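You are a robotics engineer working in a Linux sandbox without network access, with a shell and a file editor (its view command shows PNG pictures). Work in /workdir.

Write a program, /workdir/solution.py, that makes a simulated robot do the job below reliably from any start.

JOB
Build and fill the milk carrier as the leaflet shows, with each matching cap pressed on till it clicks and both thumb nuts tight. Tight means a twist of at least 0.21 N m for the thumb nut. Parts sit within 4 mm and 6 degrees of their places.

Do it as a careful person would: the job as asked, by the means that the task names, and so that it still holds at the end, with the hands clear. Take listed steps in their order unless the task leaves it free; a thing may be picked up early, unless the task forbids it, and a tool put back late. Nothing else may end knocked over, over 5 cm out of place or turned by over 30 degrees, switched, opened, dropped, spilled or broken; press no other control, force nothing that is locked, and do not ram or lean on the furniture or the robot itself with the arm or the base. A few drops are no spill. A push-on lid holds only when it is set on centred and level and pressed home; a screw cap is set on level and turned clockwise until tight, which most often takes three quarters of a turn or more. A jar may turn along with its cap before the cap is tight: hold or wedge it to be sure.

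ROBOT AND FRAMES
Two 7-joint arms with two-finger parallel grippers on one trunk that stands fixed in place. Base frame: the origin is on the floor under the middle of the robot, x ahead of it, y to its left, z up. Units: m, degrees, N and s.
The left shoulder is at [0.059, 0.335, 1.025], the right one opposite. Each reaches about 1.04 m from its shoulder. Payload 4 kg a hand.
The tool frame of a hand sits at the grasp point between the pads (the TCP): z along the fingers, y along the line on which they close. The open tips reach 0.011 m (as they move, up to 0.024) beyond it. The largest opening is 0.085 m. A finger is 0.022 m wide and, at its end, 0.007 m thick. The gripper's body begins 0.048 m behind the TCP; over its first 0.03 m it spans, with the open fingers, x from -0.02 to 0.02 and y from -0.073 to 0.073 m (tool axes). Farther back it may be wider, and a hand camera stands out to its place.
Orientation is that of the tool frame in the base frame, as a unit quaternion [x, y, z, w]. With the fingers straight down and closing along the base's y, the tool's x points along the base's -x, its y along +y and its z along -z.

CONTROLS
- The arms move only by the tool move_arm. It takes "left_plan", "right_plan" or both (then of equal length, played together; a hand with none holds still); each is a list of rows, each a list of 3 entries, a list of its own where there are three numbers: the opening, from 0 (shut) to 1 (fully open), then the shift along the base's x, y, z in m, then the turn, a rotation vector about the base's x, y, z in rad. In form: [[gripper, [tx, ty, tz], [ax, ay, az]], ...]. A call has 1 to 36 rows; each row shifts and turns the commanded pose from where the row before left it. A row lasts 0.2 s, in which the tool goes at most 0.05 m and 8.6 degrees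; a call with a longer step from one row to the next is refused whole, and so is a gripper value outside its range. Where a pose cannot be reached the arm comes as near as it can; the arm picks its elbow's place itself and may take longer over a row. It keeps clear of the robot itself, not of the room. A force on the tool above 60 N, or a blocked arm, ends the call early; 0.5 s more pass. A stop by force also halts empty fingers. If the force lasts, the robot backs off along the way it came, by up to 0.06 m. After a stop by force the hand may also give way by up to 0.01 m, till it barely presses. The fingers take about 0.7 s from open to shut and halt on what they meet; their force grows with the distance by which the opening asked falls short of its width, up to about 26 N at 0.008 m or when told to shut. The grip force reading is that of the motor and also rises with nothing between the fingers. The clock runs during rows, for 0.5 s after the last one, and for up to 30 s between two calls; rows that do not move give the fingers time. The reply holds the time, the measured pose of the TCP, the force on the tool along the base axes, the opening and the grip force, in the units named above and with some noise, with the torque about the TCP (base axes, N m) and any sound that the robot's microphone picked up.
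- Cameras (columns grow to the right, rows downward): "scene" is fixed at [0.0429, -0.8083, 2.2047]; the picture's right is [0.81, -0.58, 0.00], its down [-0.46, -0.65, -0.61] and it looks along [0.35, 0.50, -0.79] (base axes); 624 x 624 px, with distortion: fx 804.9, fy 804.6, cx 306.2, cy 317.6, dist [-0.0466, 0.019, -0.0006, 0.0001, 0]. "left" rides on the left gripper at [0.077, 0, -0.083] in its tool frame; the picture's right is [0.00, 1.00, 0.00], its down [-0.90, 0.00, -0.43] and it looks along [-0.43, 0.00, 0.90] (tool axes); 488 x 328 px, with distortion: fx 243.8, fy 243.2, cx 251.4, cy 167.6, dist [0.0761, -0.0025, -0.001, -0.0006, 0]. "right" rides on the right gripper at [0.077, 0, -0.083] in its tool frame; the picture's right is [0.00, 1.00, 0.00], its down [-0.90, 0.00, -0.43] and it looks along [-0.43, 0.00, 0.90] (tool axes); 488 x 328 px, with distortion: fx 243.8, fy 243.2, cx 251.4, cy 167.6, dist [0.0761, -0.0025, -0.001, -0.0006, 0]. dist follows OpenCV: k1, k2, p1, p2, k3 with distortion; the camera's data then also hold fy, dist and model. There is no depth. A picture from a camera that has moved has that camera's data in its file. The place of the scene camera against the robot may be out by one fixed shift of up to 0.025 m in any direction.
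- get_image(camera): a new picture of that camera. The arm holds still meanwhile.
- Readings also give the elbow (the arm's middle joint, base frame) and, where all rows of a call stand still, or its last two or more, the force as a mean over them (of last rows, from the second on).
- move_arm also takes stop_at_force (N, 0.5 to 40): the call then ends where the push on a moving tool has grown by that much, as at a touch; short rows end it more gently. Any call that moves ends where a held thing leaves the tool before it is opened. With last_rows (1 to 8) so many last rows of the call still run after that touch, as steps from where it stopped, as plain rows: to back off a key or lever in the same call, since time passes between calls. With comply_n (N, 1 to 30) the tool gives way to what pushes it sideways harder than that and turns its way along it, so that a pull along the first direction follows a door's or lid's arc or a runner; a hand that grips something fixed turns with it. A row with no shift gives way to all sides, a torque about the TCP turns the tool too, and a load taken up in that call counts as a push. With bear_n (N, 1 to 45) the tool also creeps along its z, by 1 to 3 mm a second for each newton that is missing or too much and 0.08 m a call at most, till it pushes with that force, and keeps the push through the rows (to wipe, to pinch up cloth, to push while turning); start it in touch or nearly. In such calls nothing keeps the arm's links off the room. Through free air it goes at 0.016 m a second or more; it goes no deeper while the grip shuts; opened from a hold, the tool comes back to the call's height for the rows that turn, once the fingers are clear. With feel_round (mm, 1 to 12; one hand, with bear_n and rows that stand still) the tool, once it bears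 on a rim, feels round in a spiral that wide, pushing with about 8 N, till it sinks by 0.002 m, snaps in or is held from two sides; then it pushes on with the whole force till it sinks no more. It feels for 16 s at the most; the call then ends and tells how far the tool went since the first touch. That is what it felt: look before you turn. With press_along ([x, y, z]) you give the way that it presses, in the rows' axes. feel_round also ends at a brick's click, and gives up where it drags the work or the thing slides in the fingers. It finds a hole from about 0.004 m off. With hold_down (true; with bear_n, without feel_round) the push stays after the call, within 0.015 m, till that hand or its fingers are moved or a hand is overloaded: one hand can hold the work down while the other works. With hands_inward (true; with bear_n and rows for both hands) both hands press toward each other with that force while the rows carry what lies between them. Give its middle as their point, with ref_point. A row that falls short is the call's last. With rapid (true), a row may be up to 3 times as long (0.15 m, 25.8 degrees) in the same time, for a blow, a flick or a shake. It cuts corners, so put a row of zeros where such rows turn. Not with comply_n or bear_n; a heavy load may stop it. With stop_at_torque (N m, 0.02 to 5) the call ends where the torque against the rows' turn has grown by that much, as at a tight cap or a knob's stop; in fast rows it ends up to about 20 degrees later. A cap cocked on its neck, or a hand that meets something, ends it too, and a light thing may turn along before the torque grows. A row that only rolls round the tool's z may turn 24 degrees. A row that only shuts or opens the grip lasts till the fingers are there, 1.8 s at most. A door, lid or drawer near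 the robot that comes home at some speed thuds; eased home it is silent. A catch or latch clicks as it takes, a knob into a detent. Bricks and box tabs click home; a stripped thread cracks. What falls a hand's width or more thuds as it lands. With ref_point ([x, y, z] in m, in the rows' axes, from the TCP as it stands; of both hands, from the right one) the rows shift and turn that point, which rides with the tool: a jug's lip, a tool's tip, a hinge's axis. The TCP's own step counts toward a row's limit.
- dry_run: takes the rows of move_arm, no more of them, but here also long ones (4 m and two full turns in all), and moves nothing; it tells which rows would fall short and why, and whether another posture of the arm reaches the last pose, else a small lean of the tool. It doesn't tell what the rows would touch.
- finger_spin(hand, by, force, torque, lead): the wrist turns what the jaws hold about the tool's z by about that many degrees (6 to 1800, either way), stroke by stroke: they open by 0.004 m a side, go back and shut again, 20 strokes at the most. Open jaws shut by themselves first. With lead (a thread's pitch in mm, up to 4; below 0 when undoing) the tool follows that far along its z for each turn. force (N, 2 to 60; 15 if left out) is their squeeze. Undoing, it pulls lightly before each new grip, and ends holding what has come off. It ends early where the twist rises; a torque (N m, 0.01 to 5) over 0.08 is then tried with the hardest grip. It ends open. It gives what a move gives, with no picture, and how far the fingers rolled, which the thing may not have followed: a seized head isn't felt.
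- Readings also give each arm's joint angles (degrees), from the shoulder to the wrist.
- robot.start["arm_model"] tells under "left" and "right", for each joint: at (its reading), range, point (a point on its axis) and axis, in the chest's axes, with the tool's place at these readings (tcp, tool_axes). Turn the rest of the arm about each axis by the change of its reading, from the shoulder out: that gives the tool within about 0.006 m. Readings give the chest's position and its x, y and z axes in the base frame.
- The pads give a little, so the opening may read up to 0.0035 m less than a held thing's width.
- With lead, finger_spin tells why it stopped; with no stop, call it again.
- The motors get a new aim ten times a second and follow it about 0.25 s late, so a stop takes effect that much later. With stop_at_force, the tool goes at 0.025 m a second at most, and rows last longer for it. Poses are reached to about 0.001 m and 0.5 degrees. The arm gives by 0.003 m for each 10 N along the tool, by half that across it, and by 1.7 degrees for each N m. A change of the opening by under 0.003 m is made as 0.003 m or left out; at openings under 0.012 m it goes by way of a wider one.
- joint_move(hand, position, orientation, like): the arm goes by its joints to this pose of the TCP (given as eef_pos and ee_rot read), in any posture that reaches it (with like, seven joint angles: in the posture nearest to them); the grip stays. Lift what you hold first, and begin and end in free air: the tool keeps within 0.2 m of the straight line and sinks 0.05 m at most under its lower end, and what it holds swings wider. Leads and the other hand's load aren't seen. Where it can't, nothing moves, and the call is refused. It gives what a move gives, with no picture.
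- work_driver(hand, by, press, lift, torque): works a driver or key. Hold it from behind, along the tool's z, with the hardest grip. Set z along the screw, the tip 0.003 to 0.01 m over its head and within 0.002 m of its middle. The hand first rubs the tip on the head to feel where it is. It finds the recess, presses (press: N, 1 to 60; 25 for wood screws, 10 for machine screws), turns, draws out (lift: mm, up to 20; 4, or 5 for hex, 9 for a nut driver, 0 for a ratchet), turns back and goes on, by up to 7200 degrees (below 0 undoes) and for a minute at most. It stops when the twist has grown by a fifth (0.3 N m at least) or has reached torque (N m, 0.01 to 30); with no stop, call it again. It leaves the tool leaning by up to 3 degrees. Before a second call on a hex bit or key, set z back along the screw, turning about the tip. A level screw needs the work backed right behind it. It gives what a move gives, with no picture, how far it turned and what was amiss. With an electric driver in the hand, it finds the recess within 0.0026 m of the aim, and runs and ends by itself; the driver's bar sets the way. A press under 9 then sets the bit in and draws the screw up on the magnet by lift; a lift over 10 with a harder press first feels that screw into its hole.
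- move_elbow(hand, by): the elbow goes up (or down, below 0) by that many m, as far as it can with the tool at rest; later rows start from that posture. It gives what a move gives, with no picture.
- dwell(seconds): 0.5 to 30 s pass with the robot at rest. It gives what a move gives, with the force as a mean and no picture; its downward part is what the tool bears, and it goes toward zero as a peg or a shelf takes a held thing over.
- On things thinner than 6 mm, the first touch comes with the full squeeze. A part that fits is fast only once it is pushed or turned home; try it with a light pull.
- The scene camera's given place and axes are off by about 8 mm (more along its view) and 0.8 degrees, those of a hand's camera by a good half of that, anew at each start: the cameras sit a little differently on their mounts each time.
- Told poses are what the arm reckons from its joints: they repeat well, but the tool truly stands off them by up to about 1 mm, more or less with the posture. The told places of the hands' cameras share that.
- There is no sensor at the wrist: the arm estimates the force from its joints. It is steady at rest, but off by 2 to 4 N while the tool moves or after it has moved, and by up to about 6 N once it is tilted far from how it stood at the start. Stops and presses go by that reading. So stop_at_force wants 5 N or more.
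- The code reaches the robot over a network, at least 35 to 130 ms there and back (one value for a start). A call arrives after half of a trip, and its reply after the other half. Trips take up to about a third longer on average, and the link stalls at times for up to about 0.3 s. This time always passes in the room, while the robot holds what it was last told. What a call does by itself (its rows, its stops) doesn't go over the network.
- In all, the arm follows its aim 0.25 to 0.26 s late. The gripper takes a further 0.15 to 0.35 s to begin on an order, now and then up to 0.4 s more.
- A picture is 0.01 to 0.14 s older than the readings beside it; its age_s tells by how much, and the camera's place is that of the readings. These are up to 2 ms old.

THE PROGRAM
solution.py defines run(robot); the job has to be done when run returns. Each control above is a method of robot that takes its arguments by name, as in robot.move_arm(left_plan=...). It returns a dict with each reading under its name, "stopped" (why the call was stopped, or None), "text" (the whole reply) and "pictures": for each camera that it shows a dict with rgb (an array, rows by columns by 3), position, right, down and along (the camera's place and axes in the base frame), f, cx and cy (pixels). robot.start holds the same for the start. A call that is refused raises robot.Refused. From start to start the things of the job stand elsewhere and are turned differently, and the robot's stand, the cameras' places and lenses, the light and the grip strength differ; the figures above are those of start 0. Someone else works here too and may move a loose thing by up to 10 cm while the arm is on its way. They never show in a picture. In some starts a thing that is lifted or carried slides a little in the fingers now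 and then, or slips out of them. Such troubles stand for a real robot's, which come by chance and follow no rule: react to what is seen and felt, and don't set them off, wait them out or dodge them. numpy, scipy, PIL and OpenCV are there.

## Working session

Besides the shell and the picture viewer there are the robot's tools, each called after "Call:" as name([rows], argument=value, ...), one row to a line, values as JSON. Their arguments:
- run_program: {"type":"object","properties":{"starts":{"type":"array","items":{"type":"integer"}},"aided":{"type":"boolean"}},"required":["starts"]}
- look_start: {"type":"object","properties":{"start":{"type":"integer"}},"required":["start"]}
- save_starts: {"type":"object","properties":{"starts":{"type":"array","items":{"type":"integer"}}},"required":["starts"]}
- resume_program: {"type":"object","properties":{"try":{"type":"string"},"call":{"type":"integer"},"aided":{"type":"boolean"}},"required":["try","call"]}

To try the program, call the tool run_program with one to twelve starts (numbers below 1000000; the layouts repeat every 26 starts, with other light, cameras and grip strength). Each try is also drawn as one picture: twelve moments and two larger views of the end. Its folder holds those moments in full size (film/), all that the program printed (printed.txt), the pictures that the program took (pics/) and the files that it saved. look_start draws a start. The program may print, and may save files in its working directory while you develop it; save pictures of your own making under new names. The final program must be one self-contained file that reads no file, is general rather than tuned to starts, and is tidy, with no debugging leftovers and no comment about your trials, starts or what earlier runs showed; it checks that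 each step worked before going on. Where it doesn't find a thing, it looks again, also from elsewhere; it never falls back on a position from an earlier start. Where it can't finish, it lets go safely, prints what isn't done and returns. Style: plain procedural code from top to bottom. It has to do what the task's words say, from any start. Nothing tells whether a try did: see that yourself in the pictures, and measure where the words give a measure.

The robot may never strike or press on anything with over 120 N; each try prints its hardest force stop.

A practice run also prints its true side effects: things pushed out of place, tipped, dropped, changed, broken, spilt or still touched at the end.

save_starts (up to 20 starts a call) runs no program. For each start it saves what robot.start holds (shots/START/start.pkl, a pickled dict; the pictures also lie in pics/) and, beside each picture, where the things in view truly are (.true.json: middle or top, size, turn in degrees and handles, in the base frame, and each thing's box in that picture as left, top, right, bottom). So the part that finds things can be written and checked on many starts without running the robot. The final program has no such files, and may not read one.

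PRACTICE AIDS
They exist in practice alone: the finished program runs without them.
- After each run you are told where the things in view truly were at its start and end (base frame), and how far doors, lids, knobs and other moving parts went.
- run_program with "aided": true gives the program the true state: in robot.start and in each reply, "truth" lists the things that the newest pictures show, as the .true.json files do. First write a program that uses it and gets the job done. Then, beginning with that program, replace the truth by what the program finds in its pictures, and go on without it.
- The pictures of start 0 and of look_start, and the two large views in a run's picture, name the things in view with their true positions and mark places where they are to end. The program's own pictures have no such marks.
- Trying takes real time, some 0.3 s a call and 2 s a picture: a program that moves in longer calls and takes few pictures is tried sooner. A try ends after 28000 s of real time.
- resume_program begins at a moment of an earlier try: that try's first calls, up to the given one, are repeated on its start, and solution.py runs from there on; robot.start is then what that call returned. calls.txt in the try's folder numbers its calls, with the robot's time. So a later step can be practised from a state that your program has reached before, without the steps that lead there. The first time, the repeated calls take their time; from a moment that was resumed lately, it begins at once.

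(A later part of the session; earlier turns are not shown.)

View /tmp/a.png

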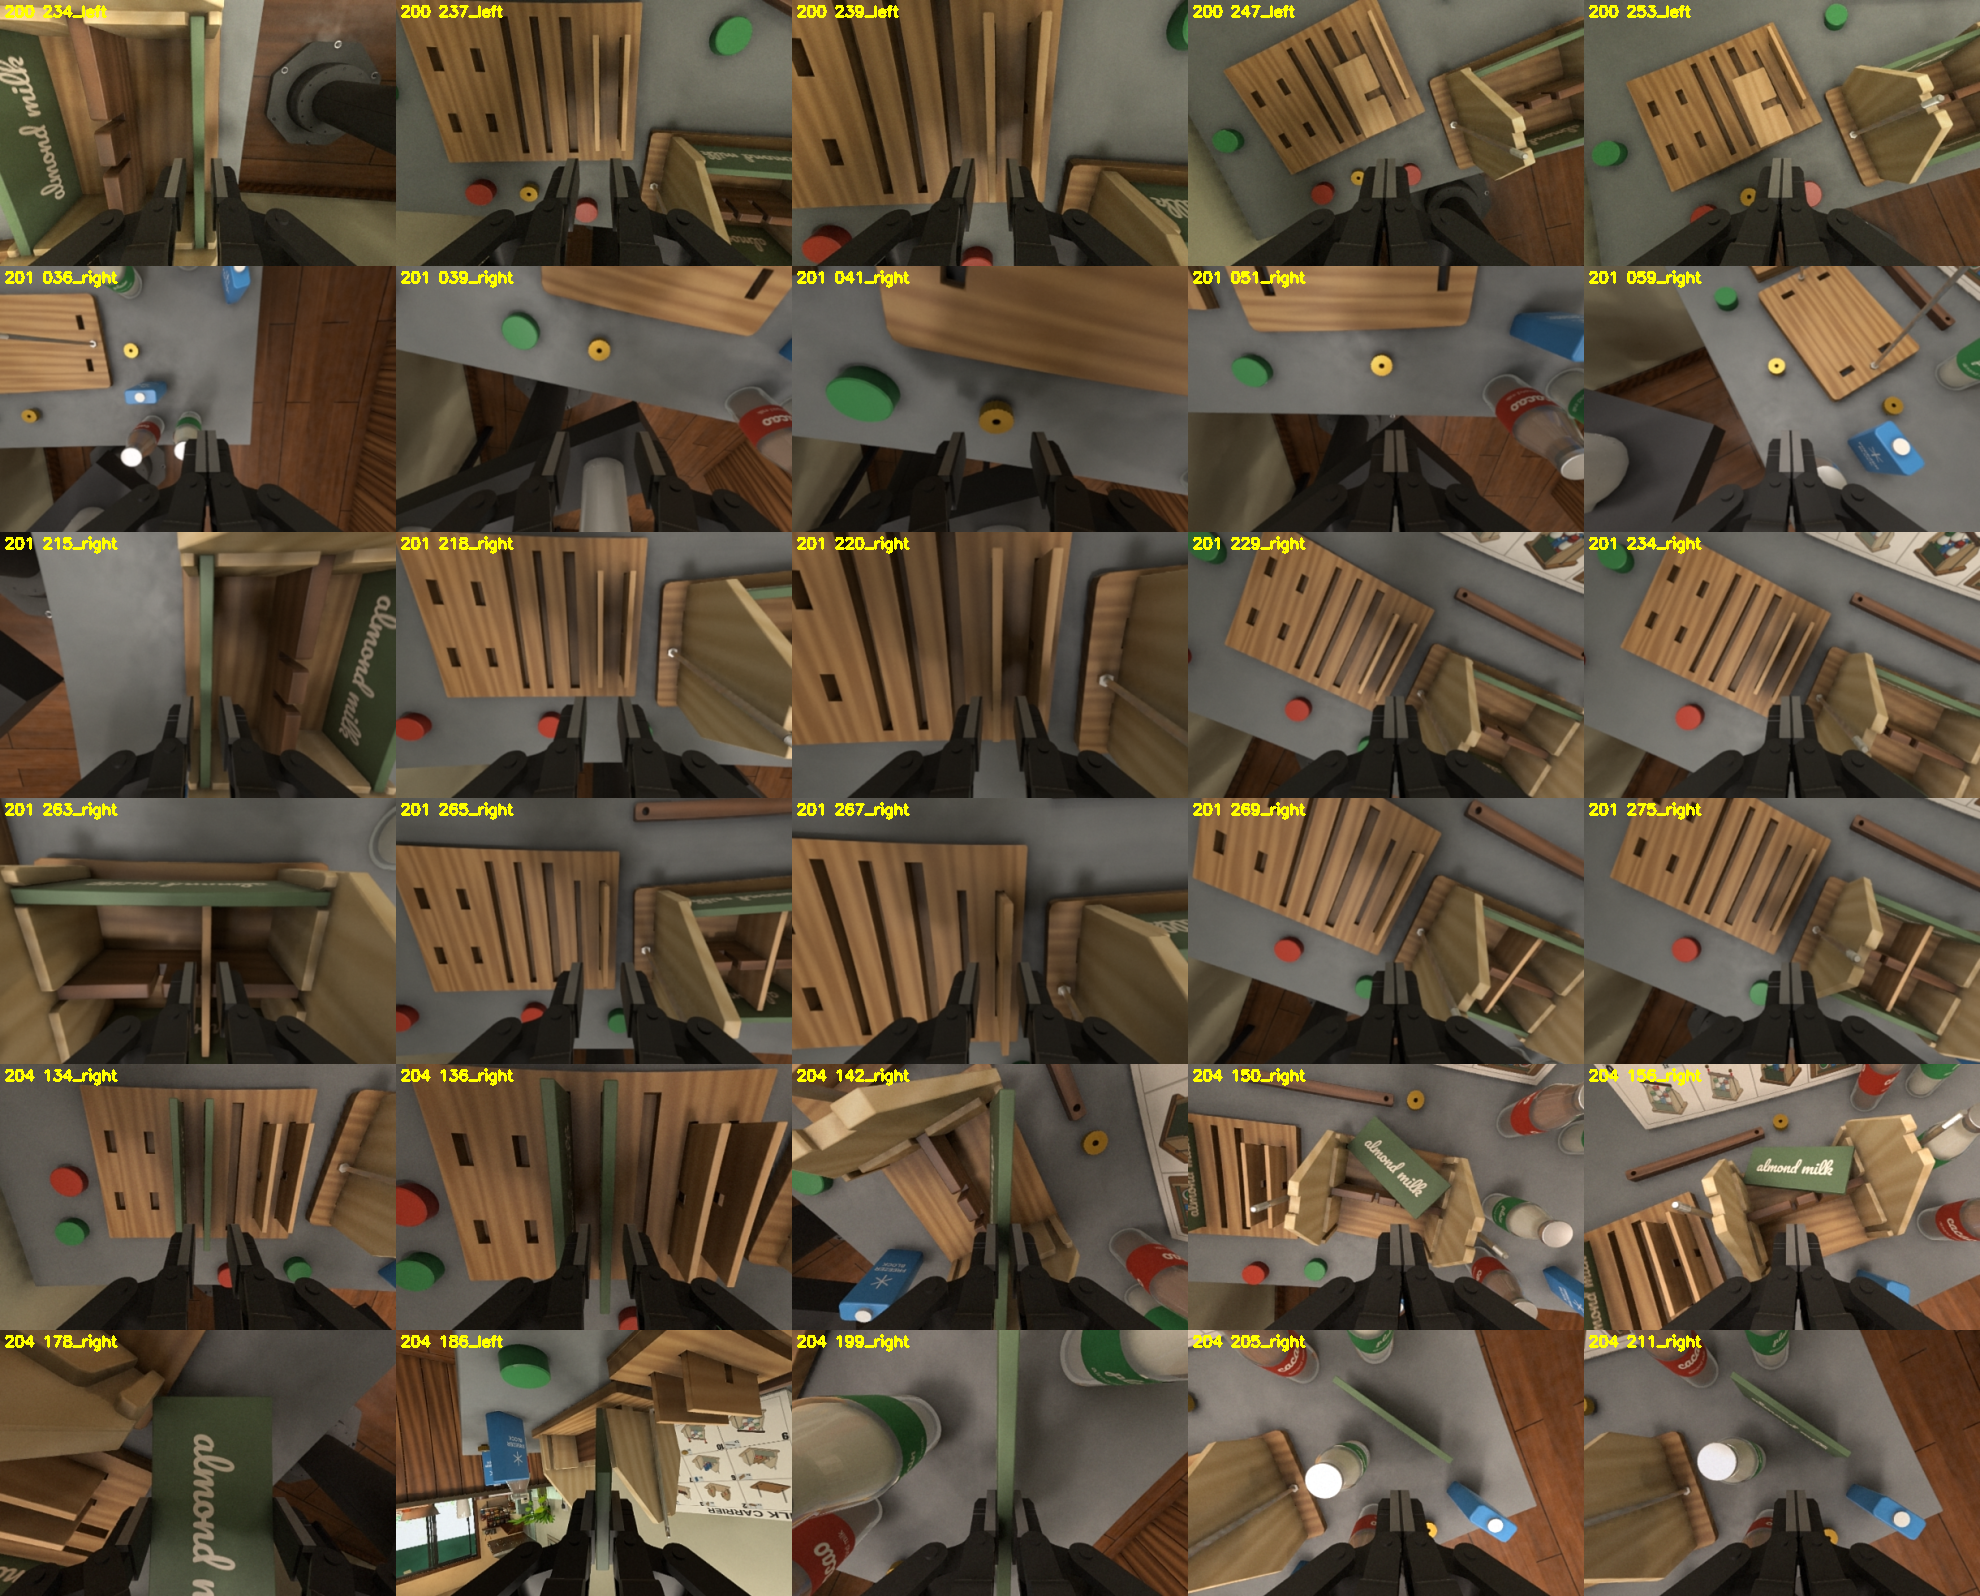

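View /tmp/b.png

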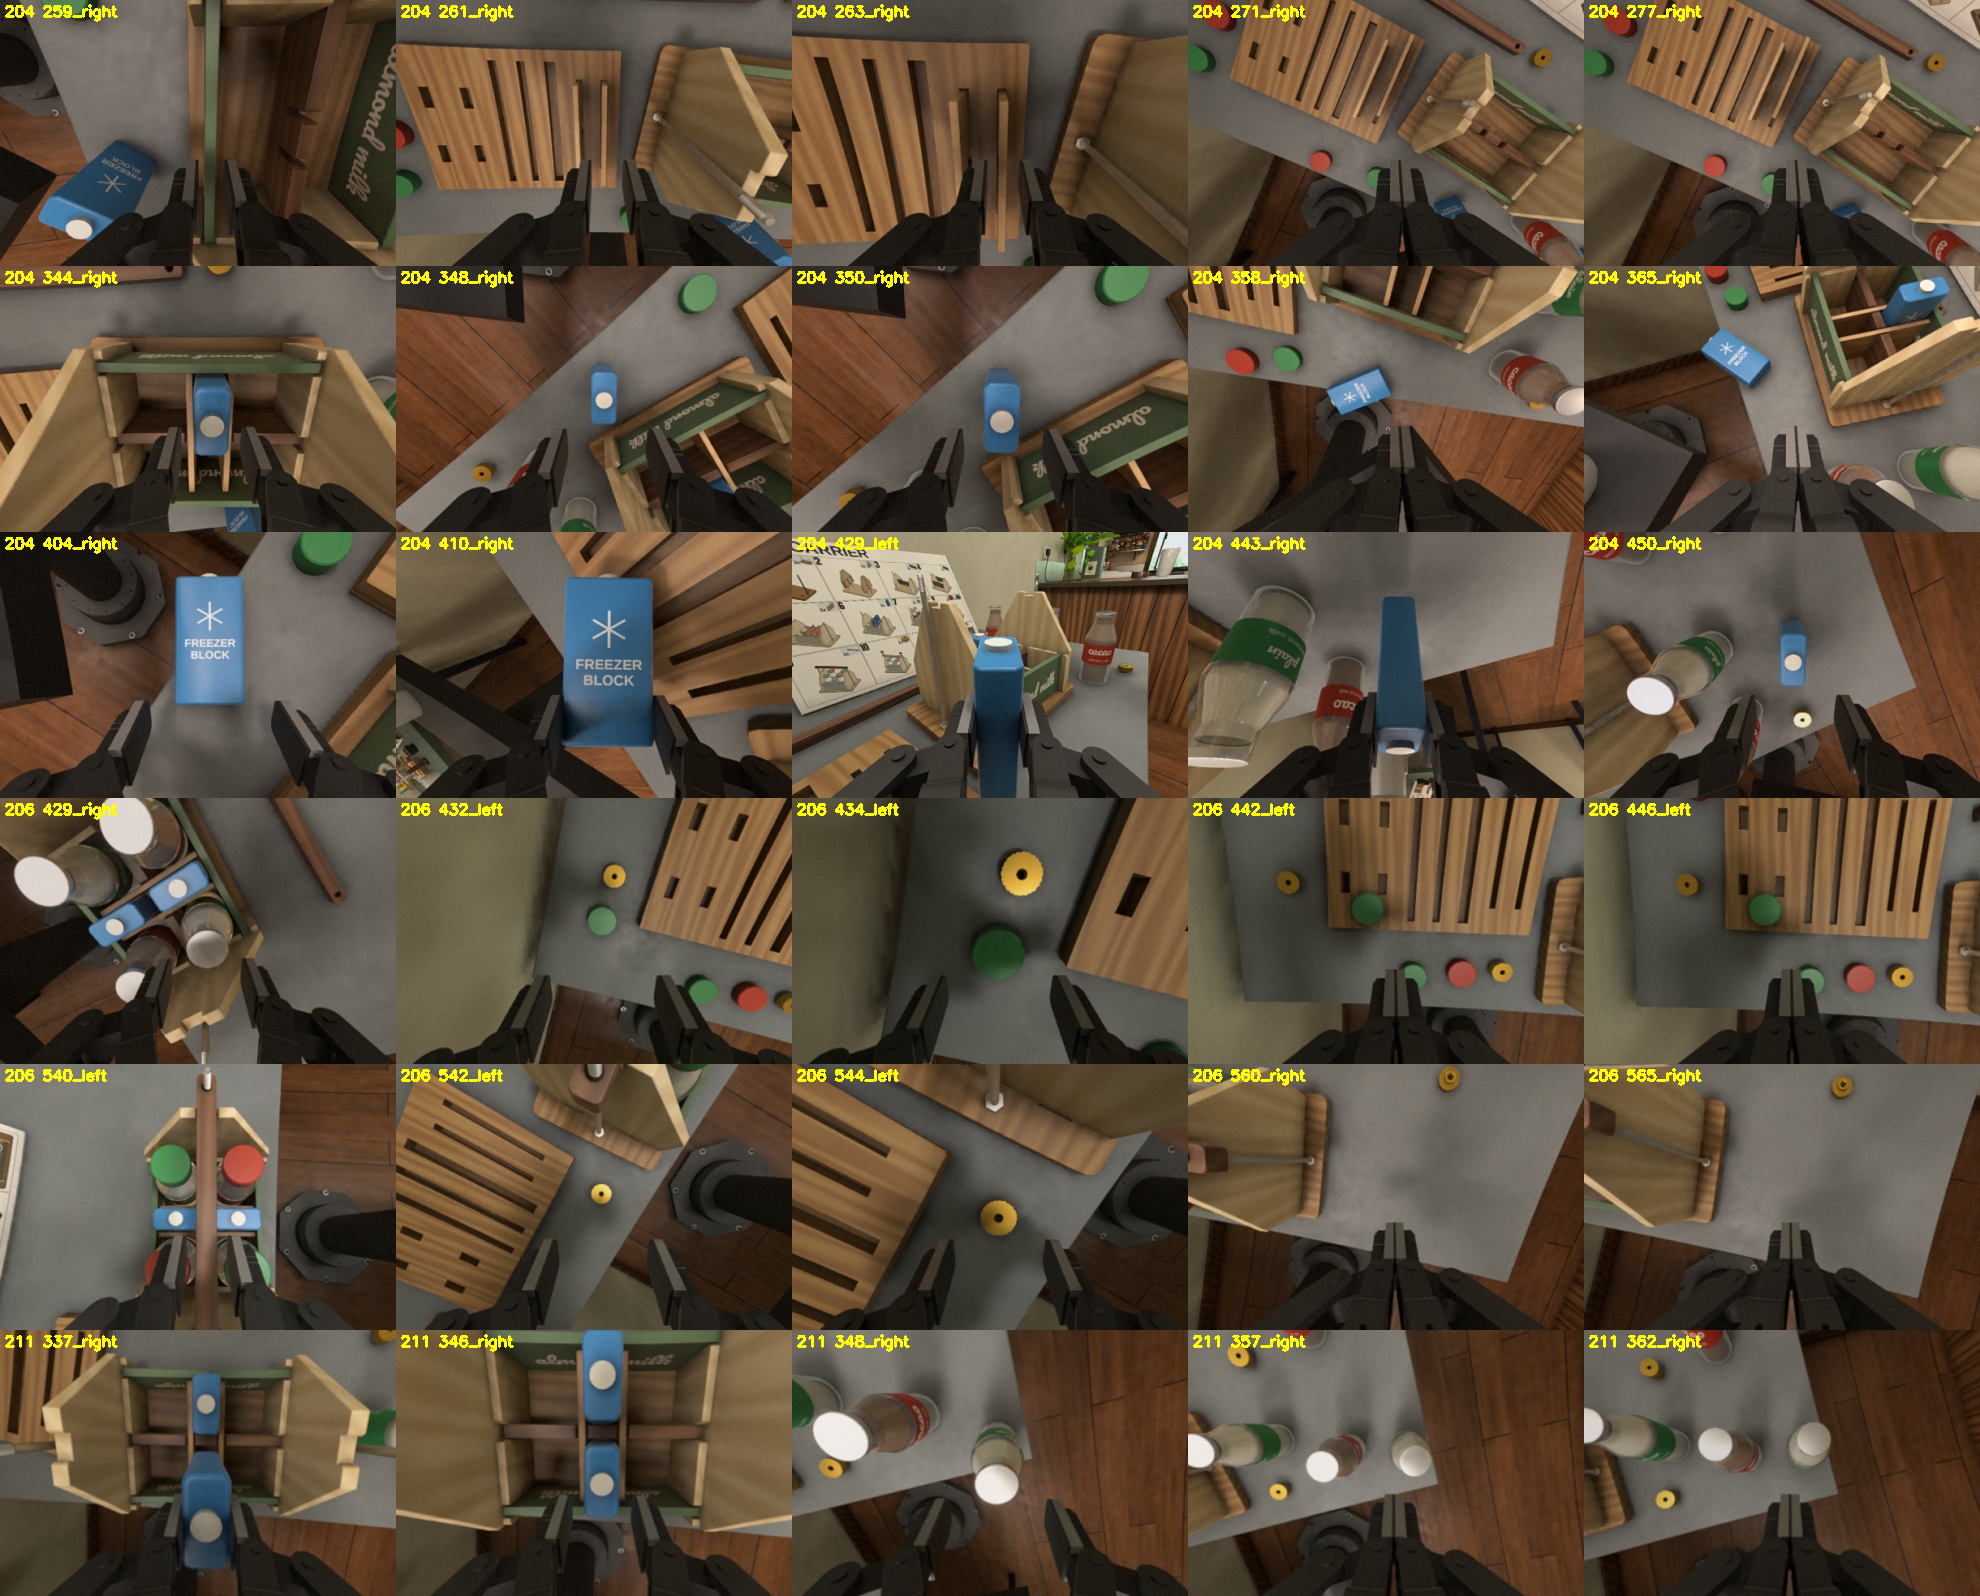

